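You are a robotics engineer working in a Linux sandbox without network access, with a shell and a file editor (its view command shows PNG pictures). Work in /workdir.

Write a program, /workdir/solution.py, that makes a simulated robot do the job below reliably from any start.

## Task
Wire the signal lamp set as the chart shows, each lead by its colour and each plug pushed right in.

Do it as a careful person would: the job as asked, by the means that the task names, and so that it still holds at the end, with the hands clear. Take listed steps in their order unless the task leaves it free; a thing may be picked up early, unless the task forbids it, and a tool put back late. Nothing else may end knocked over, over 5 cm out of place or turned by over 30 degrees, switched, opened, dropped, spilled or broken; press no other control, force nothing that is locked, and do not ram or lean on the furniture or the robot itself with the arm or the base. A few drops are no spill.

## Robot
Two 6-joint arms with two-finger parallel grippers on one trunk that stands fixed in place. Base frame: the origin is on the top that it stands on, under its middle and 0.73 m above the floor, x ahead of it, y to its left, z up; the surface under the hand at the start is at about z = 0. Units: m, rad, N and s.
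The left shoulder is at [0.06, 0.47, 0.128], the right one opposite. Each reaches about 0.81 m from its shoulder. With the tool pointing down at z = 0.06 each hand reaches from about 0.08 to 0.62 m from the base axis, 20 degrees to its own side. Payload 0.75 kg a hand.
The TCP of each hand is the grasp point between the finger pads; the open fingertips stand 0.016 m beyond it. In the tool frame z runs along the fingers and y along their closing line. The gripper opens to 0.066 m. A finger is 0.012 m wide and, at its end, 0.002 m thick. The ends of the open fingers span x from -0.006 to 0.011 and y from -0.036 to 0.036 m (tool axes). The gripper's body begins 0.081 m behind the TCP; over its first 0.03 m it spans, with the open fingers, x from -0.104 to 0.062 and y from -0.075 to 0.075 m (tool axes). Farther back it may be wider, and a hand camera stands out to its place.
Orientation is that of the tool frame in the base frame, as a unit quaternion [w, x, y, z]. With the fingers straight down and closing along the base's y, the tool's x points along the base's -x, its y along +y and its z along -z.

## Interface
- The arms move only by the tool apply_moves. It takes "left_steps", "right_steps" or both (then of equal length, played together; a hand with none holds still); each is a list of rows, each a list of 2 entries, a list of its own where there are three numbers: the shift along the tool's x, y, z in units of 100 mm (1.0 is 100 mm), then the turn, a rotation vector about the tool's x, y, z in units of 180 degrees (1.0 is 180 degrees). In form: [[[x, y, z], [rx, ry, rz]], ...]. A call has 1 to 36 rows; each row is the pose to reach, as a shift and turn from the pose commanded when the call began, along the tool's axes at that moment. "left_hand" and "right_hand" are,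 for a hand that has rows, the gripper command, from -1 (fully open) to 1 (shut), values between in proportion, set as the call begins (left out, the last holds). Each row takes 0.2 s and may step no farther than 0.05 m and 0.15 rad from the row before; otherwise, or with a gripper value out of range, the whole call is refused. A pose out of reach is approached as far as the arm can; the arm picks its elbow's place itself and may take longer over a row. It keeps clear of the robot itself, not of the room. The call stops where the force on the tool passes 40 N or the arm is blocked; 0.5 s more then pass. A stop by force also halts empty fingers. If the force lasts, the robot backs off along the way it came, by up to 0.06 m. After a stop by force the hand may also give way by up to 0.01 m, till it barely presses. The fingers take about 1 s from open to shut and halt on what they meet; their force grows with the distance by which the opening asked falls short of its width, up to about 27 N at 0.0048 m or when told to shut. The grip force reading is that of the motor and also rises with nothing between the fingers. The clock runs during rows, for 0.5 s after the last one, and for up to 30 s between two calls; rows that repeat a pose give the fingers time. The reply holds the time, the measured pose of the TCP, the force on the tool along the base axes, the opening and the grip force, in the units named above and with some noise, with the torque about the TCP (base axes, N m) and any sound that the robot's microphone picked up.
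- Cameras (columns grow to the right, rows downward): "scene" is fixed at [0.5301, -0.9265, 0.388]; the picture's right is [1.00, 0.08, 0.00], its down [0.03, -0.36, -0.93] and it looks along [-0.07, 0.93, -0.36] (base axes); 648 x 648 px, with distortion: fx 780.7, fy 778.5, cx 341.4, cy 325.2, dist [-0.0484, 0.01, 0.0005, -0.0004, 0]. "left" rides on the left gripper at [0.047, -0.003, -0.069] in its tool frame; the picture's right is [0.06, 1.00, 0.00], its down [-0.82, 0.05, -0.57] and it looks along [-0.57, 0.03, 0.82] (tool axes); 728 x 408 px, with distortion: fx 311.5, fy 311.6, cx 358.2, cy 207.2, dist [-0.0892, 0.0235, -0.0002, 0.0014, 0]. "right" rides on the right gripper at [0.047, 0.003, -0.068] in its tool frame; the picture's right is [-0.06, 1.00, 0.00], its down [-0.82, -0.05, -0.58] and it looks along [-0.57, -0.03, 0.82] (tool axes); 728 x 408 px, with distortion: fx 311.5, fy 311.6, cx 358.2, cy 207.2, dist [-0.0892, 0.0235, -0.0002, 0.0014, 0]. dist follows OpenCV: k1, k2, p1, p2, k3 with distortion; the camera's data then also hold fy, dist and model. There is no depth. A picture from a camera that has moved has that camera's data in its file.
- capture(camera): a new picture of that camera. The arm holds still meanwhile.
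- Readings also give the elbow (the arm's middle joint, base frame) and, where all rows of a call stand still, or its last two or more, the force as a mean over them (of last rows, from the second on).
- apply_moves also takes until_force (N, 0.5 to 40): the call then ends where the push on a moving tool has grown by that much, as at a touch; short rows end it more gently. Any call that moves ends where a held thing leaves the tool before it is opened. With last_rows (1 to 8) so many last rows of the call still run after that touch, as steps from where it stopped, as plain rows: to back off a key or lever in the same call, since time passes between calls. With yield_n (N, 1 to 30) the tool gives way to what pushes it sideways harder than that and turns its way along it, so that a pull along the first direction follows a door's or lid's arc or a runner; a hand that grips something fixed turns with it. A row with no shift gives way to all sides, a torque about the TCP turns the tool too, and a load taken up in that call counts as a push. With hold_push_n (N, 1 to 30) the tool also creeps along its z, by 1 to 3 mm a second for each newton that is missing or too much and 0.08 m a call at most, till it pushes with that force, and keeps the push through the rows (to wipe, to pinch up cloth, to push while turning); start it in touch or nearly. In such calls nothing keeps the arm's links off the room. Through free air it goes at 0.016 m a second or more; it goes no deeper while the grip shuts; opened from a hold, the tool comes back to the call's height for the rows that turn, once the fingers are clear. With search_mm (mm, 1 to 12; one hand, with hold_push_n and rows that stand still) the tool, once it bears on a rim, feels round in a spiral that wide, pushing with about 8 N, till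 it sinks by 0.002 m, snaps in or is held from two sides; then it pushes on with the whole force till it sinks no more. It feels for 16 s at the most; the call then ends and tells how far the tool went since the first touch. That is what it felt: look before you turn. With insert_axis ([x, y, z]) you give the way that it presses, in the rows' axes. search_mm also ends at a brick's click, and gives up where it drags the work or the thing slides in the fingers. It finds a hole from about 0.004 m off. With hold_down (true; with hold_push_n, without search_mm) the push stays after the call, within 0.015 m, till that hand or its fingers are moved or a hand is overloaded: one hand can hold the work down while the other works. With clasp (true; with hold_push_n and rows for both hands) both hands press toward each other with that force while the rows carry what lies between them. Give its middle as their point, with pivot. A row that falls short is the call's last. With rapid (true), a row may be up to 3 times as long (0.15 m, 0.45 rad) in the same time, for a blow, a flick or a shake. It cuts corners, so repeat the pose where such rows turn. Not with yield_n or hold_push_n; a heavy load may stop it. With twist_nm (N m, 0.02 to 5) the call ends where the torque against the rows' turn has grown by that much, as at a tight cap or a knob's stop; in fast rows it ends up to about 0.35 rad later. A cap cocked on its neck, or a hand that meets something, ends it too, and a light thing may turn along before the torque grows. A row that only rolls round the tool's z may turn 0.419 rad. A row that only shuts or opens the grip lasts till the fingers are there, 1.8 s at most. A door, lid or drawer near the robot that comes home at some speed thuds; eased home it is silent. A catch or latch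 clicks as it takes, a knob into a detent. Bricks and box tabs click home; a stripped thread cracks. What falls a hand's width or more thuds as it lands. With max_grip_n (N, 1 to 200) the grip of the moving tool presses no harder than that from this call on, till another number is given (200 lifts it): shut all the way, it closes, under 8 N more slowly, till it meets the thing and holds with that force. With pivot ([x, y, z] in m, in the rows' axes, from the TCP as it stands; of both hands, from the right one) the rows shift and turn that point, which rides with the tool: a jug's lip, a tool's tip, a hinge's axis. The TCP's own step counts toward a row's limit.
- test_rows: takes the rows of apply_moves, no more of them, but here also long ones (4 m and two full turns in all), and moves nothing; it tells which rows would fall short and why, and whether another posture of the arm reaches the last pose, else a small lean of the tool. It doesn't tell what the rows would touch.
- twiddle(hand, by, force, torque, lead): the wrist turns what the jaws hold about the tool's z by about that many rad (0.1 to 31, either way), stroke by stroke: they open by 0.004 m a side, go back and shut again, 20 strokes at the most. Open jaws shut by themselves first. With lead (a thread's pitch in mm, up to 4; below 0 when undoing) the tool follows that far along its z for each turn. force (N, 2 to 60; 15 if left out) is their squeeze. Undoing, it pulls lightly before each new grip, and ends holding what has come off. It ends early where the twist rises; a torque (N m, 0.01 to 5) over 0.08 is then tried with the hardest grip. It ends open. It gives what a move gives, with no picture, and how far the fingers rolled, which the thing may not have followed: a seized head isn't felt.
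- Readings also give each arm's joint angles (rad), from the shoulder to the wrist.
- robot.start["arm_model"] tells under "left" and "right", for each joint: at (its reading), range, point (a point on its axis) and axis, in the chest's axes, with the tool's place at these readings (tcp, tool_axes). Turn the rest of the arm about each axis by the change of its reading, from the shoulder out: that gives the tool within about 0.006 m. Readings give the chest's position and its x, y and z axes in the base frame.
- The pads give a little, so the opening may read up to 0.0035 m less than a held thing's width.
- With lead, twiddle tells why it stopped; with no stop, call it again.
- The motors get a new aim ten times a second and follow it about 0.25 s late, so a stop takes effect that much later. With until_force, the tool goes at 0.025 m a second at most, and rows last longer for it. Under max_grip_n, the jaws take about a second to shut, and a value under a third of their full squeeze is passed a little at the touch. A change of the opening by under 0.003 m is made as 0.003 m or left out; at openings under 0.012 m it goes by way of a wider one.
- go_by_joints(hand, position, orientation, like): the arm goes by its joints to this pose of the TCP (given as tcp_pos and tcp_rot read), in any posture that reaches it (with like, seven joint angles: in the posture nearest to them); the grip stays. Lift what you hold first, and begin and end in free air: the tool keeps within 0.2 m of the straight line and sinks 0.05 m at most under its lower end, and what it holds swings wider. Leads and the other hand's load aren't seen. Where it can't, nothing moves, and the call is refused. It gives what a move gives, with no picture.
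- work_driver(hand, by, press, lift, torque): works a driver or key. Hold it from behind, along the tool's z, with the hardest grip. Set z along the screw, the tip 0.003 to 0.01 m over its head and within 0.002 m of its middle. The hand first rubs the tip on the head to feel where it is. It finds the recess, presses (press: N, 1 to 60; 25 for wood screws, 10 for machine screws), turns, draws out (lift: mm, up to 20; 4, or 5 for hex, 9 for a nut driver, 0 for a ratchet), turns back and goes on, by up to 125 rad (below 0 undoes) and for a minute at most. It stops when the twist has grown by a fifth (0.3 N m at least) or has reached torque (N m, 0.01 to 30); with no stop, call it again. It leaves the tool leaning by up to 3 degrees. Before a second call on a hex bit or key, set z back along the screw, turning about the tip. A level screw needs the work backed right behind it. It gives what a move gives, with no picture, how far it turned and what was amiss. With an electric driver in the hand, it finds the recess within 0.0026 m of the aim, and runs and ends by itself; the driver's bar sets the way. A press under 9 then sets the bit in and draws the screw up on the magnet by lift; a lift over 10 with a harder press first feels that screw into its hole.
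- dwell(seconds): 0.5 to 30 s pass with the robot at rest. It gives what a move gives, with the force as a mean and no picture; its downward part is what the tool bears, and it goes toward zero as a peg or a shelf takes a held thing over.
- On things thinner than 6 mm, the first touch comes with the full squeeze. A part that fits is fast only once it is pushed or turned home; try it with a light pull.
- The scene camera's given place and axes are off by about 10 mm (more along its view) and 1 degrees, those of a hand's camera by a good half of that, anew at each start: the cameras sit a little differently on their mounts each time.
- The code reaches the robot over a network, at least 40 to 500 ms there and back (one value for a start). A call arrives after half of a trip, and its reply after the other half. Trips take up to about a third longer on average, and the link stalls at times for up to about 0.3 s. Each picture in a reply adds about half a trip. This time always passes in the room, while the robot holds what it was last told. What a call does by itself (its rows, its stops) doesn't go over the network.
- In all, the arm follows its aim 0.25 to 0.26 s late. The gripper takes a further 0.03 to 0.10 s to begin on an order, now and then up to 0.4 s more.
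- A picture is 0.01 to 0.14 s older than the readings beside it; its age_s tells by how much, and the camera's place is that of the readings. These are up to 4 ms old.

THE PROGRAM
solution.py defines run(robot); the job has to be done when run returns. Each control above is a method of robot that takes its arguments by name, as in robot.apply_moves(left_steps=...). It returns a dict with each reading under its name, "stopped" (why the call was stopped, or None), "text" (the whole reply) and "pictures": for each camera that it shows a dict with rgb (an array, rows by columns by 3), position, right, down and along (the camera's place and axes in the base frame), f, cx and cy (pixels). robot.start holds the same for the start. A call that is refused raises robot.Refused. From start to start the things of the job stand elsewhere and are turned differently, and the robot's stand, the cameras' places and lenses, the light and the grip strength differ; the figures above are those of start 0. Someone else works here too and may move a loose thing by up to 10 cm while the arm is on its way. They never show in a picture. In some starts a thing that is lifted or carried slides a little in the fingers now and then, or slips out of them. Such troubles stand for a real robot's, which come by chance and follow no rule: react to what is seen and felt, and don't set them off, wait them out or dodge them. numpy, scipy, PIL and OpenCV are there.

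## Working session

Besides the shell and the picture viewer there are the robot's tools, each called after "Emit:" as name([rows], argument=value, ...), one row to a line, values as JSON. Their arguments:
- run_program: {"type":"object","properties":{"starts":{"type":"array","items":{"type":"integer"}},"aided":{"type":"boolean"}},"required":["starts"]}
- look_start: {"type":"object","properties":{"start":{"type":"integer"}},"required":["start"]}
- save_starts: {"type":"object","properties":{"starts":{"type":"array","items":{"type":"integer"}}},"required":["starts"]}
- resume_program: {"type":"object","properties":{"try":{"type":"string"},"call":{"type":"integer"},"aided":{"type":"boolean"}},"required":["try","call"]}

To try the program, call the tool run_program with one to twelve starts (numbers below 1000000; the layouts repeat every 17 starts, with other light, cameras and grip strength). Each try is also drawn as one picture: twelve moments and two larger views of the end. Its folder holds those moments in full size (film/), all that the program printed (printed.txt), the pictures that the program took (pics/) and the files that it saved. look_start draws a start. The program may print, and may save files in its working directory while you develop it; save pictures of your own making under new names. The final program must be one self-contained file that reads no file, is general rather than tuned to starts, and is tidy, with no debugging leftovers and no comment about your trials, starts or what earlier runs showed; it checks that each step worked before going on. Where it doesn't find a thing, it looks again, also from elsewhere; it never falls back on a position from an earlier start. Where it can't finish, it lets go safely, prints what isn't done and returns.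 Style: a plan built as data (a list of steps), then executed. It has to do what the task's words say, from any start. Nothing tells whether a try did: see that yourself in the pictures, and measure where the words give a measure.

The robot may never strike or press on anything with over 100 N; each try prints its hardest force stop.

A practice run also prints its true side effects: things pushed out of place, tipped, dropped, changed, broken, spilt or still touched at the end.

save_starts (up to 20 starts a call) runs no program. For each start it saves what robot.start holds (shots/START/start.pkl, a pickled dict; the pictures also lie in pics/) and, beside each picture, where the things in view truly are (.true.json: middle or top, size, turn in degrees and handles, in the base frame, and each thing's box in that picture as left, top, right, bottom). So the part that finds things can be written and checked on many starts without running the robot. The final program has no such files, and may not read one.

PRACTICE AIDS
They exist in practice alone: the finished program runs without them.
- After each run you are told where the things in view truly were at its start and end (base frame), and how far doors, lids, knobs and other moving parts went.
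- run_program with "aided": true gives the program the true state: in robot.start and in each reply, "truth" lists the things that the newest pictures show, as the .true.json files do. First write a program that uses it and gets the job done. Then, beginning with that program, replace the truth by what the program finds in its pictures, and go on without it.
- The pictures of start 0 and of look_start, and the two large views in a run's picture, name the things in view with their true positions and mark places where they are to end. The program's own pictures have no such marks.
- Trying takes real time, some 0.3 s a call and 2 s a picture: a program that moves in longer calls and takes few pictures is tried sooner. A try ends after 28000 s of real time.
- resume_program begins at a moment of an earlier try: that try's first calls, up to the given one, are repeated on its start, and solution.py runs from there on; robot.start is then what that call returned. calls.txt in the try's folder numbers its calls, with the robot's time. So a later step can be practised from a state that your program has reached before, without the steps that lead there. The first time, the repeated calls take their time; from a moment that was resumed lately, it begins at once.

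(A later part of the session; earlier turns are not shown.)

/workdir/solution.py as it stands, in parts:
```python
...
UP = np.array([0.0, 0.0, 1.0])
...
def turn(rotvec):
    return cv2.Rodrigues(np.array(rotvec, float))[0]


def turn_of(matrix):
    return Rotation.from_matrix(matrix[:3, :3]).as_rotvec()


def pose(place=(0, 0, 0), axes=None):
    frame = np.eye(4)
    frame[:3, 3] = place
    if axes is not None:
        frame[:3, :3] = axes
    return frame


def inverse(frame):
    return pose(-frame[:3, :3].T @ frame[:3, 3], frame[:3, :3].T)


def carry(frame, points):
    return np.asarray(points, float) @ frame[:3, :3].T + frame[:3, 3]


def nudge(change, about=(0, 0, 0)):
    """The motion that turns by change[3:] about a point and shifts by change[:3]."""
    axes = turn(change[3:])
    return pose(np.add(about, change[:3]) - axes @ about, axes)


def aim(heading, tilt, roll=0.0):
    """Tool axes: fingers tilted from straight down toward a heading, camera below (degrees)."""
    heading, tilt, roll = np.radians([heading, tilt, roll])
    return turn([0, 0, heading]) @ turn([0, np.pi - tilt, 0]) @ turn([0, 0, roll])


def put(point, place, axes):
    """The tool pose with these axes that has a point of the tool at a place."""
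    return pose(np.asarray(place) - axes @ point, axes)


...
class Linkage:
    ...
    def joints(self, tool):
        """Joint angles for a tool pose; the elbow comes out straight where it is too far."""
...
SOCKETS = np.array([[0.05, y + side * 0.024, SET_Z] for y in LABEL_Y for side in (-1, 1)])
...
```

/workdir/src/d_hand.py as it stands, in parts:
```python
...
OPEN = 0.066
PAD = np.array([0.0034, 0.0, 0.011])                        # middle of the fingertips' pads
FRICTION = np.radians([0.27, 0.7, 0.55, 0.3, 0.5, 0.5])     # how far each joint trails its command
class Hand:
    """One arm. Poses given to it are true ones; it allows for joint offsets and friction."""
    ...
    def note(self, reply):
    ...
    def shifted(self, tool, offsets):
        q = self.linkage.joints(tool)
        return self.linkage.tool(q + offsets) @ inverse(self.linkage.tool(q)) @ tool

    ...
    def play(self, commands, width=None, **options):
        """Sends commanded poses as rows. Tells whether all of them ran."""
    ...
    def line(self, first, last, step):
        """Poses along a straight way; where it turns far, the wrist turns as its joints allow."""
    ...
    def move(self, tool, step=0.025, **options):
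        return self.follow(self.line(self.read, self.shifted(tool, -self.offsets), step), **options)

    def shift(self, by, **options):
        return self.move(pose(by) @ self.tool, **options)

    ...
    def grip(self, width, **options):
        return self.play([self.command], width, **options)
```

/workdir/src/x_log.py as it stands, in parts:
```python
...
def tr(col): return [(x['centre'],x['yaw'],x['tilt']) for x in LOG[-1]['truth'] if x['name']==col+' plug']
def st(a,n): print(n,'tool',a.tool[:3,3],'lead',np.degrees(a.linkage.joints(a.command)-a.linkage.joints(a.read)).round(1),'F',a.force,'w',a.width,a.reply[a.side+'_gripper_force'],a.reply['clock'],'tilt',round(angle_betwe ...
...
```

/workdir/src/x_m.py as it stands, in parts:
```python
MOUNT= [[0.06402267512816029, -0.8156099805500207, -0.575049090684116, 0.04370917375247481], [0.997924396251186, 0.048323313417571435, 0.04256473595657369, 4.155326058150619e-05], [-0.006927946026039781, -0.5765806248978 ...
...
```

```bash
cd /workdir; cat src/a_base.py src/b_see.py
```

```text
import cv2
import numpy as np
from scipy import ndimage
from scipy.optimize import least_squares
from scipy.spatial.transform import Rotation

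UP = np.array([0.0, 0.0, 1.0])


# ---------------------------------------------------------------- geometry

def unit(v):
    v = np.asarray(v, float)
    return v / np.maximum(np.linalg.norm(v, axis=-1, keepdims=True), 1e-12)


def turn(rotvec):
    return cv2.Rodrigues(np.array(rotvec, float))[0]


def turn_of(matrix):
    return Rotation.from_matrix(matrix[:3, :3]).as_rotvec()


def pose(place=(0, 0, 0), axes=None):
    frame = np.eye(4)
    frame[:3, 3] = place
    if axes is not None:
        frame[:3, :3] = axes
    return frame


def inverse(frame):
    return pose(-frame[:3, :3].T @ frame[:3, 3], frame[:3, :3].T)


def carry(frame, points):
    return np.asarray(points, float) @ frame[:3, :3].T + frame[:3, 3]


def nudge(change, about=(0, 0, 0)):
    """The motion that turns by change[3:] about a point and shifts by change[:3]."""
    axes = turn(change[3:])
    return pose(np.add(about, change[:3]) - axes @ about, axes)


def aim(heading, tilt, roll=0.0):
    """Tool axes: fingers tilted from straight down toward a heading, camera below (degrees)."""
    heading, tilt, roll = np.radians([heading, tilt, roll])
    return turn([0, 0, heading]) @ turn([0, np.pi - tilt, 0]) @ turn([0, 0, roll])


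def put(point, place, axes):
    """The tool pose with these axes that has a point of the tool at a place."""
    return pose(np.asarray(place) - axes @ point, axes)


def heading_of(v):
    return np.degrees(np.arctan2(v[1], v[0]))


def angle_between(a, b):
    return np.degrees(np.arccos(np.clip(unit(a) @ unit(b), -1, 1)))


def wrap(degrees):
    return (degrees + 180) % 360 - 180


# -------------------------------------------------------------- kinematics

class Linkage:
    """An arm's joints: swing, upper arm's rise, elbow, forearm roll, wrist bend, tool roll."""

    LOW = np.radians([-170, 10, 14, -172, -100, -172])
    HIGH = np.radians([170, 170, 160, 172, 123, 172])

    def __init__(self, model, chest):
        points = np.array(model["point"])
        self.shoulder = points[1] + chest
        self.upper = np.linalg.norm(points[3] - points[1])
        self.fore = np.linalg.norm(points[5] - points[3])
        self.hand = np.linalg.norm(np.array(model["tcp"]) - points[5])

    def links(self, q):
        """Elbow, wrist and tool pose at these joint angles."""
        axes = turn([0, 0, q[0]]) @ turn([0, -q[1], 0])
        elbow = self.shoulder + self.upper * axes[:, 0]
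        axes = axes @ turn([0, q[2], 0])
        wrist = elbow + self.fore * axes[:, 0]
        axes = axes @ turn([q[3], 0, 0]) @ turn([0, q[4], 0]) @ turn([q[5], 0, 0])
        tool = pose(wrist + self.hand * axes[:, 0], axes @ turn([0, np.pi / 2, 0]))
        return elbow, wrist, tool

    def tool(self, q):
        return self.links(q)[2]

    def joints(self, tool):
        """Joint angles for a tool pose; the elbow comes out straight where it is too far."""
        reach = tool[:3, 3] - self.hand * tool[:3, 2] - self.shoulder
        span = np.linalg.norm(reach)
        cosine = (span ** 2 - self.upper ** 2 - self.fore ** 2) / (2 * self.upper * self.fore)
        elbow = np.arccos(np.clip(cosine, -1, 1))
        rise = np.arcsin(reach[2] / span) + np.arctan2(
            self.fore * np.sin(elbow), self.upper + self.fore * np.cos(elbow))
        swing = np.arctan2(reach[1], reach[0])
        forearm = turn([0, 0, swing]) @ turn([0, elbow - rise, 0])
        w = forearm.T @ tool[:3, :3] @ turn([0, -np.pi / 2, 0])
        return np.array([swing, rise, elbow, np.arctan2(w[1, 0], -w[2, 0]),
                         np.arccos(np.clip(w[0, 0], -1, 1)), np.arctan2(w[0, 1], w[0, 2])])

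    def slack(self, tool):
        """Degrees left to the nearest joint limit; negative where the pose is out of reach."""
        q = self.joints(tool)
        return np.degrees(min(np.min(q - self.LOW), np.min(self.HIGH - q)))


# ---------------------------------------------------------------- pictures

def camera_pose(picture):
    axes = np.column_stack([picture["right"], picture["down"], picture["along"]])
    return pose(picture["position"], Rotation.from_matrix(axes).as_matrix())


class View:
    """A picture with its lens, and the camera's pose in the frame that is worked in."""

    def __init__(self, picture, frame=None):
        self.rgb = np.asarray(picture["rgb"], np.float32)
        self.focal = np.array([picture["f"], picture.get("fy", picture["f"])])
        self.centre = np.array([picture["cx"], picture["cy"]])
        self.dist = np.array(picture.get("dist", np.zeros(5)), float)
        self.frame = camera_pose(picture) if frame is None else frame
        self.clear = np.ones(self.rgb.shape[:2], np.float32)

    def project(self, points, frame=None):
        p = carry(inverse(self.frame if frame is None else frame), points)
        depth = np.maximum(p[..., 2], 1e-4)
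        x, y = p[..., 0] / depth, p[..., 1] / depth
        r2 = np.minimum(x * x + y * y, 3.0)
        k1, k2, p1, p2, k3 = self.dist
        radial = 1 + r2 * (k1 + r2 * (k2 + r2 * k3))
        xc, yc = np.clip(x, -2, 2), np.clip(y, -2, 2)
        bent = np.stack([x * radial + 2 * p1 * xc * yc + p2 * (r2 + 2 * xc * xc),
                         y * radial + 2 * p2 * xc * yc + p1 * (r2 + 2 * yc * yc)], -1)
        return bent * self.focal + self.centre

    def rays(self, pixels):
        flat = (np.asarray(pixels, float).reshape(-1, 1, 2) - self.centre) / self.focal
        xy = cv2.undistortPoints(flat, np.eye(3), self.dist).reshape(-1, 2)
        return unit(np.column_stack([xy, np.ones(len(xy))])) @ self.frame[:3, :3].T

    def on_plane(self, pixels, point, normal=UP):
        rays, eye = self.rays(pixels), self.frame[:3, 3]
        return eye + rays * (np.dot(point - eye, normal) / (rays @ normal))[:, None]


def sample(image, pixels):
    """Values of an image at pixels (any shape, x and y last); zero outside it."""
    flat = np.clip(pixels, -9, 9999).reshape(-1, 2).astype(np.float32)
    padded = np.zeros((-(-len(flat) // 1024) * 1024, 2), np.float32)
    padded[:len(flat)] = flat
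    values = cv2.remap(image, padded.reshape(-1, 1024, 2), None, cv2.INTER_LINEAR)
    return values.reshape(len(padded), -1)[:len(flat)].reshape(pixels.shape[:-1] + image.shape[2:])


def blur(image, sigma):
    return cv2.GaussianBlur(image, (0, 0), sigma)


def ramp(value, low, high):
    return np.clip((value - low) / (high - low), 0, 1).astype(np.float32)


def fit_outline(field, clear, outline, start, spread, reaches, contrast):
    """Moves a model till its outline lies on the edges where a field falls off.

    outline(parameters) gives pixels on the outline and their outward normals. Returns the
    parameters and, for each point, whether it is in view and whether it lies on an edge.
    """
    start, spread = np.array(start, float), np.array(spread, float)
    now = start.copy()
    for reach in reaches:
        points, normals = outline(now)
        offsets = np.arange(-reach - 1.5, reach + 1.6, 0.5)
        probes = points[:, None] + offsets[:, None] * normals[:, None]
        values = field(probes)
        free = sample(clear, probes) > 0.99
        fall = (values[:, :-4] - values[:, 4:]) * (free[:, :-4] & free[:, 4:])
        offsets = offsets[2:-2]
        peaks = (fall[:, 1:-1] >= fall[:, :-2]) & (fall[:, 1:-1] >= fall[:, 2:])
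        appeal = np.minimum(fall[:, 1:-1], 3 * contrast) * np.exp(-0.7 * (offsets[1:-1] / reach) ** 2)
        best = np.argmax(appeal * peaks, axis=1) + 1
        rows = np.arange(len(points))
        before, peak, after = fall[rows, best - 1], fall[rows, best], fall[rows, best + 1]
        fine = np.clip((after - before) / np.maximum(2 * peak - before - after, 1e-6), -1, 1) / 4
        edges = points + (offsets[best] + fine)[:, None] * normals
        trust = ramp(peak, 0.4 * contrast, contrast) * peaks[rows, best - 1]
        slopes = np.column_stack([
            np.sum((outline(now + step)[0] - points) * normals, 1) / 0.01
            for step in np.diag(spread * 0.01)])
        gaps = np.sum((edges - points) * normals, 1)
        change = np.zeros(len(now))
        for _ in range(4):
            weight = trust / (1 + ((gaps - slopes @ change) / (0.3 * reach)) ** 2)
            change = np.linalg.solve(slopes.T @ (slopes * weight[:, None]) + np.eye(len(now)),
                                     slopes.T @ (weight * gaps) + (start - now) / spread)
        now = now + change * spread
    on_edge = (trust > 0.5) & (np.abs(gaps - slopes @ change) < 1.2)
    return now, free.all(axis=1), on_edge


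def sideways(first, second):
    """Unit normals on the left of the picture's steps from first to second."""
    step = unit(second - first)
    return np.stack([step[..., 1], -step[..., 0]], -1)


# ------------------------------------------------------- seeing the fingers

# One finger's outline (tool axes, y from its pad): back, tip's outer and inner corners, pad.
FINGER = np.array([[0.0127, 0.0114, -0.006], [0.0084, 0.0016, 0.016], [0.0084, 0.0, 0.016],
                   [-0.0016, 0.0, 0.016], [-0.0165, 0.0041, -0.025]])


def grid(*ranges):
    return np.stack(np.meshgrid(*ranges, indexing="ij"), -1).reshape(-1, len(ranges))


def span(half, step):
    count = int(round(half / step))
    return np.arange(-count, count + 1) * step


def finger_edges(width):
    """Points on both fingers' outlines, and for each a point a little farther round."""
    corners = FINGER + [0, width / 2, 0]
    points, onward = [], []
    for side in (1, -1):
        for index, count in ((0, 10), (2, 8), (3, 12)):
            first, second = corners[index:index + 2] * [1, side, 1]
            share = np.linspace(0.1, 0.9, count)[:, None]
            points.append(first + share * (second - first))
            onward.append(first + (share - 0.01 * side) * (second - first))
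    return np.vstack(points), np.vstack(onward)


def fit_mount(view, given, width):
    """The hand camera's pose in the tool, from its view of the fingers, and the share that fits."""
    points, onward = finger_edges(width)

    def outline(change):
        frame = given @ nudge(change)
        pixels = view.project(points, frame)
        return pixels, sideways(pixels, view.project(onward, frame))

    light = view.rgb.max(axis=2)
    shade = blur(np.log(light + 20), 2)
    shifts = grid(span(0.016, 0.001), span(0.016, 0.001), span(0.028, 0.002))
    pixels = view.project(points - (shifts @ given[:3, :3].T)[:, None], given)
    normals = outline(np.zeros(6))[1]
    steps = sample(shade, pixels + 5 * normals) - sample(shade, pixels - 5 * normals)
    shift = shifts[np.clip(steps, -0.6, 0.6).mean(axis=1).argmax()]
    dark = -blur(light, 0.8)
    change, seen, fits = fit_outline(lambda probes: sample(dark, probes), view.clear, outline,
                                     [*shift, 0, 0, 0], [0.02] * 6, (8, 5, 3, 2, 2), 15)
    return given @ nudge(change), np.sum(fits & seen) / max(np.sum(seen), 30)


def hide_fingers(view, mount, width):
    """Marks the pixels that the hand's own fingers cover."""
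    back = FINGER[1] + 1.6 * (FINGER[0] - FINGER[1])
    pad = FINGER[3] + 1.6 * (FINGER[4] - FINGER[3])
    corners = np.vstack([back, FINGER, pad]) + [0, width / 2, 0]
    covered = np.zeros(view.clear.shape, np.uint8)
    for side in (1, -1):
        pixels = view.project(corners * [1, side, 1], mount)
        far = view.centre[0] + 900 * side
        rim = np.vstack([pixels, [pixels[-1, 0], 900], [far, 900], [far, pixels[0, 1] - 60]])
        cv2.fillPoly(covered, [np.round(rim).astype(np.int32)], 1)
    view.clear = 1 - cv2.dilate(covered, np.ones((3, 3), np.uint8)).astype(np.float32)


# ----------------------------------------------------------- seeing the set
# The set's frame: origin on the table under its middle, x toward the sockets, y along their row.

BOARD_Z = 0.009
SET_Z = 0.039
SET_HALF = np.array([0.08, 0.2])
LABEL_Y = (np.arange(4) - 1.5) * 0.098
LABEL_X, LABEL_HALF = 0.022, np.array([0.0145, 0.0435])
SOCKETS = np.array([[0.05, y + side * 0.024, SET_Z] for y in LABEL_Y for side in (-1, 1)])
RING = 0.0085


def face_edges():
    """Points on the labels' and socket rings' edges, points farther round, and colour weights."""
    points, onward, weights = [], [], []
    for y in LABEL_Y:
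        corners = [LABEL_X, y] + LABEL_HALF * [[1, 1], [1, -1], [-1, -1], [-1, 1], [1, 1]]
        for first, second, count in zip(corners, corners[1:], (14, 6, 14, 6)):
            for share in np.linspace(0.08, 0.92, count):
                points.append([*(first + share * (second - first)), SET_Z])
                onward.append([*(first + (share + 0.01) * (second - first)), SET_Z])
                weights.append([0, 0, 1])
    for socket in SOCKETS:
        for a in np.linspace(0, 2 * np.pi, 16, endpoint=False):
            points.append(socket + RING * np.array([np.cos(a), np.sin(a), 0]))
            onward.append(socket + RING * np.array([np.cos(a - 0.02), np.sin(a - 0.02), 0]))
            weights.append([0, -1.3, 0.4])
    return np.array(points), np.array(onward), np.array(weights)


def face_pattern():
    """Points on and round the set's face, clear of its edges, and whether each is bare wood."""
    points = grid(np.arange(-0.002, 0.095, 0.0047), span(0.21, 0.007))
    label = np.min([np.max(np.abs(points - [LABEL_X, y]) - LABEL_HALF, axis=1) for y in LABEL_Y], axis=0)
    ring = np.min(np.linalg.norm(points[:, None] - SOCKETS[:, :2], axis=2), axis=1) - RING
    inside = -np.max(np.abs(points) - SET_HALF, axis=1)
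    wood = np.min([label, ring, inside], axis=0)
    keep = np.abs(wood) > 0.001
    return np.column_stack([points[keep], np.full(keep.sum(), SET_Z)]), wood[keep] > 0


FACE_EDGES = face_edges()
FACE_PATTERN = face_pattern()


def woodiness(view):
    soft = blur(view.rgb, 1.0)
    return np.clip((soft[..., 1] - soft[..., 2]) / (soft[..., 1] + soft[..., 2] + 30), -0.05, 0.25)


def match_face(view, frames):
    """For each candidate pose of the set, how well the picture bears out its pattern."""
    points, wood = FACE_PATTERN
    image = np.dstack([woodiness(view), view.clear])
    scores = []
    for part in np.array_split(np.asarray(frames), -(-len(frames) // 400)):
        placed = np.einsum("nij,pj->npi", part[:, :3, :3], points) + part[:, None, :3, 3]
        value, weight = np.moveaxis(sample(image, view.project(placed)), -1, 0)
        total = weight.sum(axis=1, keepdims=True) + 1e-6
        a = value - (value * weight).sum(axis=1, keepdims=True) / total
        b = wood - (wood * weight).sum(axis=1, keepdims=True) / total
        spread = np.sqrt((weight * a * a).sum(axis=1) * (weight * b * b).sum(axis=1))
        scores.append((weight * a * b).sum(axis=1) / (spread + 2.0))
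    return np.concatenate(scores)


def fit_face(view, set_frame, reach=0.02):
    """The camera's pose as the set's labels and sockets show it, or None where they don't.

    The view's own pose is the first guess, good to about the reach (m).
    """
    points, onward, weights = FACE_EDGES
    points, onward = carry(set_frame, points), carry(set_frame, onward)
    shown = sample(view.clear, view.project(points)) > 0.5
    if shown.sum() < 25:
        return None
    nearness = shown / np.sum((points - view.frame[:3, 3]) ** 2, axis=1)
    pivot = nearness @ points / nearness.sum()
    motions = [nudge([x, y, 0, 0, 0, a], pivot)
               for x, y, a in grid(span(reach, 0.003), span(reach, 0.003), span(3 * reach, 0.03))]
    first = inverse(motions[match_face(view, [m @ set_frame for m in motions]).argmax()]) @ view.frame

    def outline(change):
        frame = nudge(change, pivot) @ first
        pixels = view.project(points, frame)
        return pixels, sideways(pixels, view.project(onward, frame))

    soft = blur(view.rgb, 0.7)
    change, seen, fits = fit_outline(
        lambda probes: np.einsum("npc,nc->np", sample(soft, probes), weights), view.clear, outline,
        np.zeros(6), [reach / 2] * 3 + [2.5 * reach] * 3, (8, 6, 4, 3, 2, 1.5, 1.5), 18)
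    near = seen & (np.linalg.norm(points - first[:3, 3], axis=1) < 1.6 * np.linalg.norm(pivot - first[:3, 3]))
    view.quality = (np.sum(fits & near), np.sum(near))
    if np.sum(fits & near) < max(25, 0.45 * np.sum(near)):
        return None
    return nudge(change, pivot) @ first
```

```bash
cd /workdir; cat src/c_plug.py src/d_hand.py src/x_log.py src/x_m.py src/x_exp5.py dev.py
```

```text
# --------------------------------------------------------- seeing the plugs

PIN, BODY_END, PLUG_END = 0.0165, 0.0445, 0.057     # along the plug, from the pin's tip
BODY_MIDDLE = (PIN + BODY_END) / 2
BODY_RADIUS, PIN_RADIUS, CORD_RADIUS = 0.0062, 0.002, 0.002


class Plug:
    """A plug's pose: the middle of its body and the way its pin points."""

    def __init__(self, middle, axis, score=0.0):
        self.middle, self.axis, self.score = np.asarray(middle, float), unit(axis), score

    def at(self, from_tip):
        return self.middle + (BODY_MIDDLE - from_tip) * self.axis

    def moved(self, frame):
        return Plug(carry(frame, self.middle), frame[:3, :3] @ self.axis, self.score)


def likeness(rgb, colour):
    """How much each pixel looks like a lead of this colour, from 0 to 1."""
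    r, g, b = np.moveaxis(rgb, -1, 0)
    if colour == "red":
        return ramp((r - g - np.abs(g - b)) / (r + g + 20), 0.08, 0.25)
    if colour == "blue":
        return ramp((b - r) / (b + r + 20), 0.18, 0.34)
    if colour == "yellow":
        return ramp((g - b - 0.9 * np.abs(r - g)) / (g + b + 20), 0.2, 0.36)
    return ramp(-np.maximum(np.maximum(r, g), b), -105, -75)


TINTS = {"red": (1, -1, 0), "blue": (-1, 0, 1), "yellow": (0, 1, -1), "black": (-0.4, -0.4, -0.2)}


def across_view(view, middles, axes):
    """For plugs: the direction across each as it is seen, and the bulge of its front rim."""
    sight = unit(middles - view.frame[:3, 3])
    side = unit(np.cross(sight, axes))
    bulge = np.cross(side, axes) * np.sign(np.sum(sight * axes, -1, keepdims=True) + 1e-9)
    return side, bulge


def plug_probes():
    """Places in and round a plug's picture: from the tip, sideways, and the part each belongs to."""
    parts = [grid(np.linspace(PIN + 0.002, BODY_END - 0.001, 8), [-0.0046, -0.002, 0.002, 0.0046]),
             grid(np.linspace(0.049, 0.061, 4), [0.0]),
             grid(np.linspace(PIN + 0.002, BODY_END, 6), [-0.0082, 0.0082]),
             grid([0.006, 0.011], [-0.004, 0.0, 0.004]),
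             grid([0.051, 0.055], [-0.0058, 0.0058])]
    return np.vstack(parts), np.repeat(np.arange(len(parts)), [len(part) for part in parts])


PLUG_PROBES = plug_probes()


def match_plugs(view, like, middles, axes):
    """For each candidate pose of a plug, how well a likeness picture bears it out (1 at best)."""
    places, part = PLUG_PROBES
    members = np.eye(5)[part]
    image = np.dstack([like * view.clear, view.clear])
    scores = []
    for i in range(0, len(middles), 4000):
        middle, axis = middles[i:i + 4000, None], axes[i:i + 4000, None]
        side = across_view(view, middle, axis)[0]
        points = middle + (BODY_MIDDLE - places[:, :1]) * axis + places[:, 1:] * side
        value, weight = np.moveaxis(sample(image, view.project(points)), -1, 0)
        means = (value + (1 - weight) * np.where(part < 2, 0.4, 0.15)) @ members / members.sum(axis=0)
        scores.append(means @ [0.75, 0.25, -0.6, -0.4, -0.3])
    return np.concatenate(scores)


def plug_edges(view, plug):
    """Pixels on the outline of a plug's coloured part, and their outward normals."""
    side, bulge = across_view(view, plug.middle, plug.axis)
    along = np.r_[np.linspace(PIN + 0.002, BODY_END - 0.002, 10), 0.051, 0.053, 0.055]
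    radius = np.r_[np.full(10, BODY_RADIUS), 0.0033, 0.0031, 0.0029]
    rim = np.radians([32, 42, 52, 62])[:, None]
    points, onward = [], []
    for hand in (1, -1):
        flank = plug.at(along[:, None]) + hand * radius[:, None] * side
        front = [plug.at(PIN) + BODY_RADIUS * (hand * np.cos(a) * side + np.sin(a) * bulge)
                 for a in (rim, rim - 0.02 * hand)]
        cone = [plug.at(BODY_END + 0.0035 * t) + hand * (BODY_RADIUS - 0.0026 * t) * side
                for t in np.array([[0.35], [0.65]]) + [[[0]], [[0.02 * hand]]]]
        points += [flank, front[0], cone[0]]
        onward += [flank - hand * 1e-4 * plug.axis, front[1], cone[1]]
    pixels = view.project(np.vstack(points))
    return pixels, sideways(pixels, view.project(np.vstack(onward)))


def fit_plug(view, colour, vary, spread, reaches=(5, 3, 2, 2)):
    """Fits a plug to the picture's edges; vary(parameters) gives its pose, from zero on."""
    tint = blur(view.rgb @ np.array(TINTS[colour], np.float32), 0.7)
    change, seen, fits = fit_outline(lambda probes: sample(tint, probes), view.clear,
                                     lambda change: plug_edges(view, vary(change)),
                                     np.zeros(len(spread)), spread, reaches, 12)
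    plug = vary(change)
    plug.score = np.sum(seen & fits) / max(np.sum(seen), 12)
    return plug


def find_plugs(view, colour, point, normal=UP, slack=0.002, least=0.55):
    """The plugs of a colour that lie in a plane, give or take the slack (m); the clearest first."""
    like = likeness(blur(view.rgb, 0.8), colour)
    thickness = cv2.distanceTransform((like * view.clear > 0.5).astype(np.uint8), cv2.DIST_L2, 5)
    pixels = np.argwhere((thickness > 1.3) & (thickness > 0.85 * ndimage.maximum_filter(thickness, 7)))[:, ::-1]
    if not len(pixels):
        return []
    places = view.on_plane(pixels, point, normal)
    depth = carry(inverse(view.frame), places)[:, 2]
    radius = thickness[pixels[:, 1], pixels[:, 0]] * depth / view.focal[0]
    places = places[(radius > 0.0038) & (radius < 0.011)]
    places = np.unique(np.round(places / 0.002), axis=0) * 0.002
    if not len(places):
        return []
    first = unit(np.cross(normal, [0.6, 0.64, 0.48]))
    angles = np.radians(np.arange(0, 360, 10))[:, None]
    ways = np.cos(angles) * first + np.sin(angles) * np.cross(normal, first)
    middles, axes = np.repeat(places, len(ways), axis=0), np.tile(ways, (len(places), 1))
    scores = match_plugs(view, like, middles, axes)
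    found = []
    while len(found) < 4 and scores.max() > least:
        middle, axis, score = middles[scores.argmax()], axes[scores.argmax()], scores.max()
        scores[np.linalg.norm(middles - middle, axis=1) < 0.011] = -1
        scores[(np.linalg.norm(np.cross(middles - middle, axis), axis=1) < 0.008)
               & (np.abs((middles - middle) @ axis) < 0.025)] = -1
        side, sight = np.cross(normal, axis), unit(middle - view.frame[:3, 3])
        plug = fit_plug(view, colour, lambda c: Plug(middle + c[0] * axis + c[1] * side + c[2] * sight,
                                                     axis + c[3] * side + c[4] * normal),
                        [0.004, 0.004, slack, 0.15, 10 * slack])
        plug.score = min(score, plug.score + 0.2)
        if plug.score > least:
            found.append(plug)
    return found


def held_plug(x, z, angle, y=0.0, skew=0.0):
    """A plug between the fingers (tool axes), its pin turned by an angle from the tool's z to its x."""
    return Plug([x, y, z], [np.sin(angle), skew, np.cos(angle)])


# ---------------------------------------------------------------- the hands

OPEN = 0.066
PAD = np.array([0.0034, 0.0, 0.011])                        # middle of the fingertips' pads
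FRICTION = np.radians([0.27, 0.7, 0.55, 0.3, 0.5, 0.5])     # how far each joint trails its command


class Hand:
    """One arm. Poses given to it are true ones; it allows for joint offsets and friction."""

    def __init__(self, robot, side):
        self.robot, self.side, self.sign = robot, side, 1 if side == "left" else -1
        self.model = robot.start["arm_model"][side]
        self.linkage = Linkage(self.model, np.array(robot.start["chest position"]))
        self.offsets = np.zeros(6)
        self.note(robot.start)
        self.command = self.read
        self.given = self.mount = inverse(self.read) @ camera_pose(self.capture())

    def capture(self):
        return self.robot.capture(camera=self.side)["pictures"][self.side]

    def note(self, reply):
        axes = np.eye(3)
        for axis, angle, at in zip(self.model["axis"], reply[f"{self.side}_joint angles"], self.model["at"]):
            axes = axes @ turn(np.multiply(axis, angle - at))
        axes = Rotation.from_matrix(axes @ np.transpose(self.model["tool_axes"])).as_matrix()
        self.read = pose(reply[f"{self.side}_tcp_pos"], axes)
        self.width = reply[f"{self.side}_grip_width"]
        self.force = np.array(reply[f"{self.side}_ft_force"])

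    def shifted(self, tool, offsets):
        q = self.linkage.joints(tool)
        return self.linkage.tool(q + offsets) @ inverse(self.linkage.tool(q)) @ tool

    @property
    def tool(self):
        return self.shifted(self.read, self.offsets)

    def look(self):
        view = View(self.capture(), self.tool @ self.mount)
        hide_fingers(view, self.mount, self.width)
        return view

    def play(self, commands, width=None, **options):
        """Sends commanded poses as rows. Tells whether all of them ran."""
        if width is not None:
            options[f"{self.side}_hand"] = float(1 - 2 * width / OPEN)
        for i in range(0, len(commands), 36):
            part = commands[i:i + 36]
            steps = [inverse(self.command) @ command for command in part]
            rows = [[(step[:3, 3] * 10).tolist(), (turn_of(step) / np.pi).tolist()] for step in steps]
            self.reply = self.robot.apply_moves(**{f"{self.side}_steps": rows}, **options)
            self.note(self.reply)
            if self.reply["stopped"] or "out of reach" in self.reply["text"]:
                self.command = self.read
                return False
            self.command = part[-1]
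        return True

    def line(self, first, last, step):
        """Poses along a straight way; where it turns far, the wrist turns as its joints allow."""
        q0, q1 = self.linkage.joints(first), self.linkage.joints(last)
        whole = turn_of(inverse(first) @ last)
        direct = np.abs(q1 - q0).max() < 0.8
        for count in range(1, 200):
            way = [pose(first[:3, 3] + t * (last[:3, 3] - first[:3, 3]),
                        first[:3, :3] @ turn(t * whole) if direct
                        else self.linkage.tool(q0 + t * (q1 - q0))[:3, :3])
                   for t in np.linspace(0, 1, count + 1)]
            if (np.linalg.norm(last[:3, 3] - first[:3, 3]) <= count * step
                    and min(np.sum(a[:3, :3] * b[:3, :3]) for a, b in zip(way, way[1:])) > 1 + 2 * np.cos(0.09)):
                return way[1:]

    def follow(self, way, **options):
        """Goes through poses as they are read, each joint's command leading it by its friction."""
        now = self.linkage.joints(self.read)
        lead = np.clip(self.linkage.joints(self.command) - now, -3 * FRICTION, 3 * FRICTION)
        if len(way) > 1:
            lead = np.clip(lead, -FRICTION, FRICTION)
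        commands = [self.command]
        for tool in way:
            q = self.linkage.joints(tool)
            lead = np.clip(lead + 8 * (q - now), np.minimum(lead, -FRICTION), np.maximum(lead, FRICTION))
            step = inverse(commands[-1]) @ self.shifted(tool, lead)
            change, before = np.r_[step[:3, 3], turn_of(step)], commands[-1]
            count = int(max(np.linalg.norm(change[:3]) / 0.048, np.linalg.norm(change[3:]) / 0.145)) + 1
            commands += [before @ nudge(change * (k + 1) / count) for k in range(count)]
            now = q
        return self.play(commands[1:], **options)

    def move(self, tool, step=0.025, **options):
        return self.follow(self.line(self.read, self.shifted(tool, -self.offsets), step), **options)

    def shift(self, by, **options):
        return self.move(pose(by) @ self.tool, **options)

    def settle(self, tool, within=0.0008, tries=4):
        for _ in range(tries):
            if np.linalg.norm(carry(tool, PAD) - carry(self.tool, PAD)) < within:
                break
            self.move(tool)

    def grip(self, width, **options):
        return self.play([self.command], width, **options)


import pickle, inspect, time
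np.set_printoptions(precision=4,suppress=True,linewidth=200)
LOG=[]
_cap=Hand.capture; _play=Hand.play
def logpic(robot,cam,**k):
    r=robot.capture(camera=cam); p=r['pictures'][cam]
    d=dict(p); d['rgb']=cv2.imencode('.png',p['rgb'])[1]
    LOG.append(dict(cam=cam,pic=d,truth=r.get('truth'),**k)); return p
def cap(s):
    tag='/'.join(f.function for f in inspect.stack()[1:4])
    return logpic(s.robot,s.side,tag=tag,read=s.read,tool=s.tool,width=s.width,force=s.force,mount=getattr(s,'mount',None),given=getattr(s,'given',None))
def play(s,*a,**k):
    ok=_play(s,*a,**k)
    ex=[l for l in s.reply['text'].split('\n') if not l.startswith(('left_','right_','chest','clock','left joints','right joints'))]
    if ex: print('TEXT',ex)
    return ok
Hand.capture=cap; Hand.play=play
def tr(col): return [(x['centre'],x['yaw'],x['tilt']) for x in LOG[-1]['truth'] if x['name']==col+' plug']
def st(a,n): print(n,'tool',a.tool[:3,3],'lead',np.degrees(a.linkage.joints(a.command)-a.linkage.joints(a.read)).round(1),'F',a.force,'w',a.width,a.reply[a.side+'_gripper_force'],a.reply['clock'],'tilt',round(angle_between(a.tool[:3,2],-UP),1))
def run(robot):
    try: main(robot)
    finally: pickle.dump(LOG,open('log.pkl','wb'))
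MOUNT= [[0.06402267512816029, -0.8156099805500207, -0.575049090684116, 0.04370917375247481], [0.997924396251186, 0.048323313417571435, 0.04256473595657369, 4.155326058150619e-05], [-0.006927946026039781, -0.5765806248978037, 0.8170108852128705, -0.0645880947768667], [0.0, 0.0, 0.0, 1.0]]
GIVEN= [[0.05909080135243243, -0.8155669203205802, -0.575637799031936, 0.046705379169403705], [0.9982524129572404, 0.04791278219900936, 0.03459024901611992, -0.0025716734005017255], [-0.0006302543726645813, -0.5766757874063679, 0.8169728508332887, -0.0699242737006498], [0.0, 0.0, 0.0, 1.0]]
def restore(robot):
    F=pose([.401,-.018,0],turn([0,0,np.radians(-6)]))
    a=Hand(robot,'left');a.offsets=np.radians([0.5,0.3645,-0.0584,-0.9947,0.5221,-1.1639]);a.mount=np.array(MOUNT)
    return F,-6,a
def main(robot):
    F,yaw,a=restore(robot)
    spot=carry(F,[.18,.18,0])
    R=aim(-65,57);a.move(put(PAD,spot+[0,0,.10],R));st(a,'hover')
    a.move(put(PAD,spot+[0,0,.055],R));st(a,'hover');print(carry(a.tool,PAD)-spot)
    a.shift([0,0,-.03],until_force=4);st(a,'plant');a.look();print(tr('yellow'))
    T=a.tool;piv=carry(T,[0,0,.012]);y=T[:3,1]
    a.move(pose([0,0,-.003])@T,max_grip_n=10,width=0);st(a,'soft')
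    for j in range(1,4):
        a.move(nudge([0,0,-.003,*(y*np.radians(10)*j)],piv)@T);st(a,'swung');a.look();print(tr('yellow'))
    a.grip(0,max_grip_n=200)
    a.shift([0,0,.07]);st(a,'up');a.look();print(tr('yellow'))
    sk=carry(F,SOCKETS[7]);R=aim(-40,27)
    a.move(put(PAD,sk+[0,0,.07],R));a.look();print(tr('yellow'),sk)
    T=put(PAD,sk+[0,0,.045],R);a.move(T);print((a.tool-T)[:3,3]*1e3)
    for i in range(3):a.move(T);print((a.tool-T)[:3,3]*1e3)
    a.look();print(tr('yellow'),sk)
import glob,pickle,sys,json
for f in sorted(glob.glob('/workdir/src/[a-w]_*.py')): exec(open(f).read())
np.set_printoptions(precision=4,suppress=True,linewidth=200)
def load(d):
    if isinstance(d,int): d=glob.glob(f'/workdir/runs/{d:03d}_*')[0]
    L=[]
    for f in sorted(glob.glob(d+'/log*.pkl')): L+=pickle.load(open(f,'rb'))
    for e in L: e['pic']['rgb']=cv2.imdecode(e['pic']['rgb'],1)
    return L
def sheet(ims,name='v/a.png',cols=2,scale=1):
    ims=[np.ascontiguousarray(i).astype('u1') for i in ims]
    h=max(i.shape[0] for i in ims);w=max(i.shape[1] for i in ims)
    ims=[cv2.copyMakeBorder(i,0,h-i.shape[0],0,w-i.shape[1],0) for i in ims]
    while len(ims)%cols: ims.append(ims[0]*0)
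    o=np.vstack([np.hstack(ims[i:i+cols]) for i in range(0,len(ims),cols)])
    if scale!=1:o=cv2.resize(o,None,fx=scale,fy=scale,interpolation=cv2.INTER_AREA if scale<1 else cv2.INTER_CUBIC)
    cv2.imwrite('/workdir/'+name,o[:,:,::-1])
def draw(im,v,plug,z=1,col=(0,255,0)):
    p,n=plug_edges(v,plug)
    for a,b in zip(p,n):cv2.line(im,tuple(((a+.5)*z-.5).clip(-99,9999).round().astype(int)),tuple(((a+.5)*z-.5+2*b).clip(-99,9999).round().astype(int)),col)
    cv2.circle(im,tuple(((v.project(plug.at(0))+.5)*z-.5).clip(-99,9999).round().astype(int)),2,(255,0,255))
def crop(v,plug,z=3,w=110,h=140):
    im=cv2.resize(v.rgb,None,fx=z,fy=z,interpolation=cv2.INTER_CUBIC).clip(0,255).astype('u1');draw(im,v,plug,z)
    c=v.project(plug.at(.027));return cv2.getRectSubPix(im,(int(w*z),int(h*z)),tuple(float(round(x*z)) for x in c))
```

```bash
cd /workdir; ls shots/1 shots/1/pics runs/007_start1 runs/007_start1/film; cat shots/1/pics/*scene*.true.json | head -c 3500; cat ba.py t_kin.py
```

```text
runs/007_start1:
calls.txt
film
film.png
log.pkl
pics
printed.txt
solution.py

runs/007_start1/film:
00_0s.png
01_5s.png
02_17s.png
03_25s.png
04_36s.png
05_41s.png
06_53s.png
07_58s.png
08_74s.png
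09_80s.png
10_93s.png
11_94s.png

shots/1:
pics
start.pkl

shots/1/pics:
000_left.json
000_left.png
000_left.true.json
000_right.json
000_right.png
000_right.true.json
000_scene.json
000_scene.png
000_scene.true.json
{"time_s": 0.0, "things": [{"name": "red lead", "centre": [0.382, -0.283, 0.012], "corners": [[0.323, -0.252, 0.011], [0.311, -0.295, 0.011], [0.467, -0.32, 0.015], [0.472, -0.264, 0.015]], "top_z": 0.015, "box": [244, 197, 321, 248]}, {"name": "red plug", "centre": [0.493, -0.322, 0.015], "size": [0.012, 0.012, 0.057], "yaw": 84.0, "tilt": 90, "foot_top_z": [0.009, 0.021], "box": [220, 229, 245, 245]}, {"name": "red plug", "centre": [0.499, -0.267, 0.015], "size": [0.012, 0.012, 0.057], "yaw": 84.0, "tilt": 90, "foot_top_z": [0.009, 0.021], "box": [235, 247, 262, 263]}, {"name": "yellow lead", "centre": [0.468, 0.352, 0.012], "corners": [[0.398, 0.376, 0.011], [0.393, 0.342, 0.011], [0.553, 0.315, 0.015], [0.559, 0.37, 0.015]], "top_z": 0.015, "box": [464, 431, 554, 516]}, {"name": "yellow plug", "centre": [0.579, 0.312, 0.015], "size": [0.012, 0.012, 0.057], "yaw": 84.0, "tilt": 90, "foot_top_z": [0.009, 0.021], "box": [438, 486, 466, 511]}, {"name": "yellow plug", "centre": [0.585, 0.368, 0.015], "size": [0.012, 0.012, 0.057], "yaw": 84.0, "tilt": 90, "foot_top_z": [0.009, 0.021], "box": [463, 514, 492, 540]}, {"name": "blue lead", "centre": [0.395, -0.395, 0.012], "corners": [[0.325, -0.371, 0.011], [0.323, -0.409, 0.011], [0.48, -0.432, 0.015], [0.486, -0.376, 0.015]], "top_z": 0.015, "box": [205, 172, 281, 221]}, {"name": "blue plug", "centre": [0.507, -0.434, 0.015], "size": [0.012, 0.012, 0.057], "yaw": 84.0, "tilt": 90, "foot_top_z": [0.009, 0.021], "box": [180, 204, 205, 217]}, {"name": "blue plug", "centre": [0.512, -0.379, 0.015], "size": [0.012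, 0.012, 0.057], "yaw": 84.0, "tilt": 90, "foot_top_z": [0.009, 0.021], "box": [195, 219, 220, 235]}, {"name": "black lead", "centre": [0.432, 0.245, 0.012], "corners": [[0.364, 0.273, 0.011], [0.365, 0.23, 0.011], [0.517, 0.208, 0.015], [0.522, 0.264, 0.015]], "top_z": 0.015, "box": [428, 376, 516, 451]}, {"name": "black plug", "centre": [0.543, 0.205, 0.015], "size": [0.012, 0.012, 0.057], "yaw": 84.0, "tilt": 90, "foot_top_z": [0.009, 0.021], "box": [402, 425, 430, 447]}, {"name": "black plug", "centre": [0.549, 0.261, 0.015], "size": [0.012, 0.012, 0.057], "yaw": 84.0, "tilt": 90, "foot_top_z": [0.009, 0.021], "box": [425, 450, 453, 474]}, {"name": "signal lamp set", "centre": [0.401, -0.018, 0.049], "size": [0.4, 0.16, 0.08], "yaw": 84.0, "tilt": 0, "foot_top_z": [0.009, 0.089], "box": [277, 210, 486, 406]}, {"name": "wiring chart", "centre": [0.158, -0.084, 0.133], "size": [0.42, 0.193, 0.265], "yaw": 86.0, "tilt": 0, "foot_top_z": [0.0, 0.265], "box": [333, 43, 565, 309]}, {"name": "signal project board", "centre": [0.485, -0.027, 0.005], "size": [0.88, 0.37, 0.009], "yaw": 84.0, "tilt": 0, "foot_top_z": [0.0, 0.009], "box": [133, 151, 596, 605]}]}import pickle,cv2,numpy as np
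from scipy.optimize import least_squares
from scipy.spatial.transform import Rotation as Rot
L=pickle.load(open('runs/002_start0/log.pkl','rb'))
P=[p for r in L for c,p in r['pictures'].items() if c!='scene']
s=pickle.load(open('shots/0/start.pkl','rb'))
P+= [s['pictures']['right'],s['pictures']['left']]
a=np.radians(81.4);U=np.array([np.cos(a),np.sin(a),0]);V=np.array([np.sin(a),-np.cos(a),0]);C=np.array([.403,-.046,0])
def proj(p,X,d=np.zeros(6)):
    R=np.array([p['right'],p['down'],p['along']])@Rot.from_rotvec(d[3:]).as_matrix().T
    x=(X-p['position']-d[:3])@R.T
    K=np.array([[p['f'],0,p['cx']],[0,p['fy'],p['cy']],[0,0,1]])
    return cv2.projectPoints(x.reshape(-1,1,3),np.zeros(3),np.zeros(3),K,p['dist'])[0].reshape(-1,2)
out=[]
for i in [0,1,6,8,9]:
    p=P[i]
    uu,vv=np.meshgrid(np.arange(-.24,.24,.0004),np.arange(-.02,.11,.0004))
    X=C+uu[...,None]*U+vv[...,None]*V+[0,0,.035]
    m=proj(p,X.reshape(-1,3)).reshape(*uu.shape,2).astype('f4')
    out.append(cv2.remap(p['rgb'][:,:,::-1],m,None,cv2.INTER_LINEAR))
cv2.imwrite('v/a.png',np.vstack(out))
b=[cv2.resize(P[5]['rgb'][80:150,240:440,::-1],None,fx=6,fy=6,interpolation=cv2.INTER_CUBIC),cv2.resize(np.rot90(P[4]['rgb'][10:210,315:385,::-1]),None,fx=6,fy=6,interpolation=cv2.INTER_CUBIC),cv2.resize(P[1]['rgb'][120:190,300:500,::-1],None,fx=6,fy=6,interpolation=cv2.INTER_CUBIC)]
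cv2.imwrite('v/b.png',np.vstack(b))
from dev import *
D=pickle.load(open('face.pkl','rb'))
s=pickle.load(open('shots/3/start.pkl','rb'))
for mode in('j','j+t','j+t+b','j+t+b+g','tool+b'):
  print(mode)
  for st in(1,3,7,16):
    for h in('left','right'):
        L=Linkage(s['arm_model'][h],np.array(s['chest position']))
        E=[d for d in D if d[0]==st and d[1]==h]
        def model(x,rd):
            q=L.joints(rd);T=L.tool(q+x[:6]*('j' in mode))
            if 't' in mode:T=T@nudge([*x[6:9],*(x[15:18]*('tool' in mode))])
            if 'b' in mode:T=pose(x[9:12])@T
            if 'g' in mode:
                T=T@nudge([0,0,0,*(x[12]*np.cross([0,0,1],T[2,:3]))],[0,0,-.2])
            return T
        def err(x):
            o=[]
            for d in E:
                T=model(x,d[6]);o.append(np.r_[(d[3][:3,3]-T[:3,3])*1e3,np.degrees(turn_of(d[3]@inverse(T)))])
            return np.array(o)
        sg=np.r_[[.03]*6,[.01]*6,[.03]*6]
        r=least_squares(lambda x:np.r_[(err(x)*[1,1,1,3,3,3]).ravel(),x/sg],np.zeros(18),loss='soft_l1',x_scale=.01)
        print(st,h[0],abs(err(r.x)).mean(0).round(2),np.degrees(r.x[:6]).round(1),(r.x[6:13]*1e3).round(0))
```

View /workdir/start0/pics/000_scene.png

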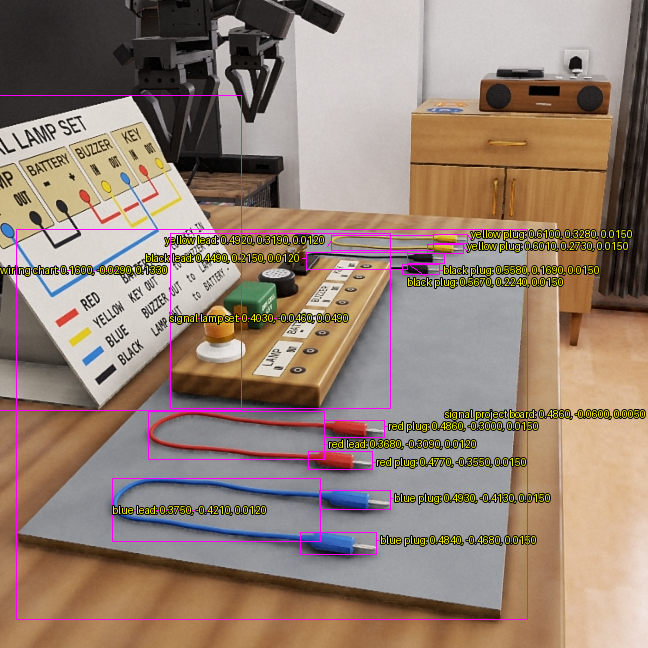

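```bash
cd /workdir; python - <<'E'
s=open('src/d_hand.py').read()
a=s.index("    def play(");b=s.index("    def line(")
s=s[:a]+'''    def play(self, commands, width=None, **options):
        """Sends commanded poses as rows. Tells whether all of them ran."""
        if width is not None:
            options[f"{self.side}_hand"] = float(1 - 2 * width / OPEN)
        before = self.command
        for i in range(0, len(commands), 36):
            steps = [inverse(before) @ command for command in commands[i:i + 36]]
            rows = [[(step[:3, 3] * 10).tolist(), (turn_of(step) / np.pi).tolist()] for step in steps]
            self.reply = self.robot.apply_moves(**{f"{self.side}_steps": rows}, **options)
            self.note(self.reply)
            before = before @ steps[-1]
            self.strain = self.linkage.joints(before) - self.linkage.joints(self.read)
            self.lead = np.clip(self.strain, -FRICTION, FRICTION)
            if self.reply["stopped"] or "out of reach" in self.reply["text"]:
                self.lead /= 2
                return False
        return True

'''+s[b:]
s=s.replace("        self.command = self.read\n        self.given","        self.lead = np.zeros(6)\n        self.given")
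s=s.replace('''    def look(self):''','''    @property
    def command(self):
        return self.shifted(self.read, self.lead)

    def look(self):''')
s=s.replace('''        now = self.linkage.joints(self.read)
        lead = np.clip(self.linkage.joints(self.command) - now, -3 * FRICTION, 3 * FRICTION)
        if len(way) > 1:
            lead = np.clip(lead, -FRICTION, FRICTION)
''','''        now, lead = self.linkage.joints(self.read), self.lead
''')
s=s.replace("np.minimum(lead, -FRICTION), np.maximum(lead, FRICTION))","-FRICTION, FRICTION)")
open('src/d_hand.py','w').write(s)
s=open('src/x_log.py').read()
s=s.replace("np.degrees(a.linkage.joints(a.command)-a.linkage.joints(a.read))","np.degrees(a.strain)")
open('src/x_log.py','w').write(s)
E
cat > src/x_exp6.py <<'E'
def restore(robot):
    F=pose([.401,-.018,0],turn([0,0,np.radians(-6)]))
    a=Hand(robot,'left');a.offsets=np.radians([0.5,0.3645,-0.0584,-0.9947,0.5221,-1.1639]);a.mount=np.array(MOUNT)
    return F,-6,a
def main(robot):
    F,yaw,a=restore(robot)
    spot=carry(F,[.18,.18,0])
    R=aim(-65,57);a.move(put(PAD,spot+[0,0,.10],R));st(a,'hover')
    a.move(put(PAD,spot+[0,0,.055],R));st(a,'hover');print(carry(a.tool,PAD)-spot)
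    a.shift([0,0,-.03],until_force=4);st(a,'plant');a.look();print(tr('yellow'))
    dn=lambda:(a.command[:3,:3].T@-UP).tolist()
    a.play([a.command]*5,width=0,max_grip_n=6,hold_push_n=6,insert_axis=dn());st(a,'soft')
    for j in range(1,4):
        T=a.command;piv=carry(T,[0,0,.012]);y=T[:3,1]
        a.play([nudge([0,0,0,*(y*np.radians(2)*k)],piv)@T for k in range(1,6)],hold_push_n=6,insert_axis=dn());st(a,'swung');a.look();print(tr('yellow'))
    a.grip(0,max_grip_n=200)
    a.shift([0,0,.07]);st(a,'up');a.look();print(tr('yellow'))
    sk=carry(F,SOCKETS[7]);R=aim(-40,27)
    a.move(put(PAD,sk+[0,0,.07],R));a.look();print(tr('yellow'),sk)
    T=put(PAD,sk+[0,0,.045],R);a.move(T);print((a.tool-T)[:3,3]*1e3)
    for i in range(5):a.move(T);print((a.tool-T)[:3,3]*1e3,np.degrees(a.strain).round(2))
    a.look();print(tr('yellow'),sk)
E
cat src/[a-d]_*.py src/x_log.py src/x_m.py src/x_exp6.py > solution.py
```

```text
(no output)
```

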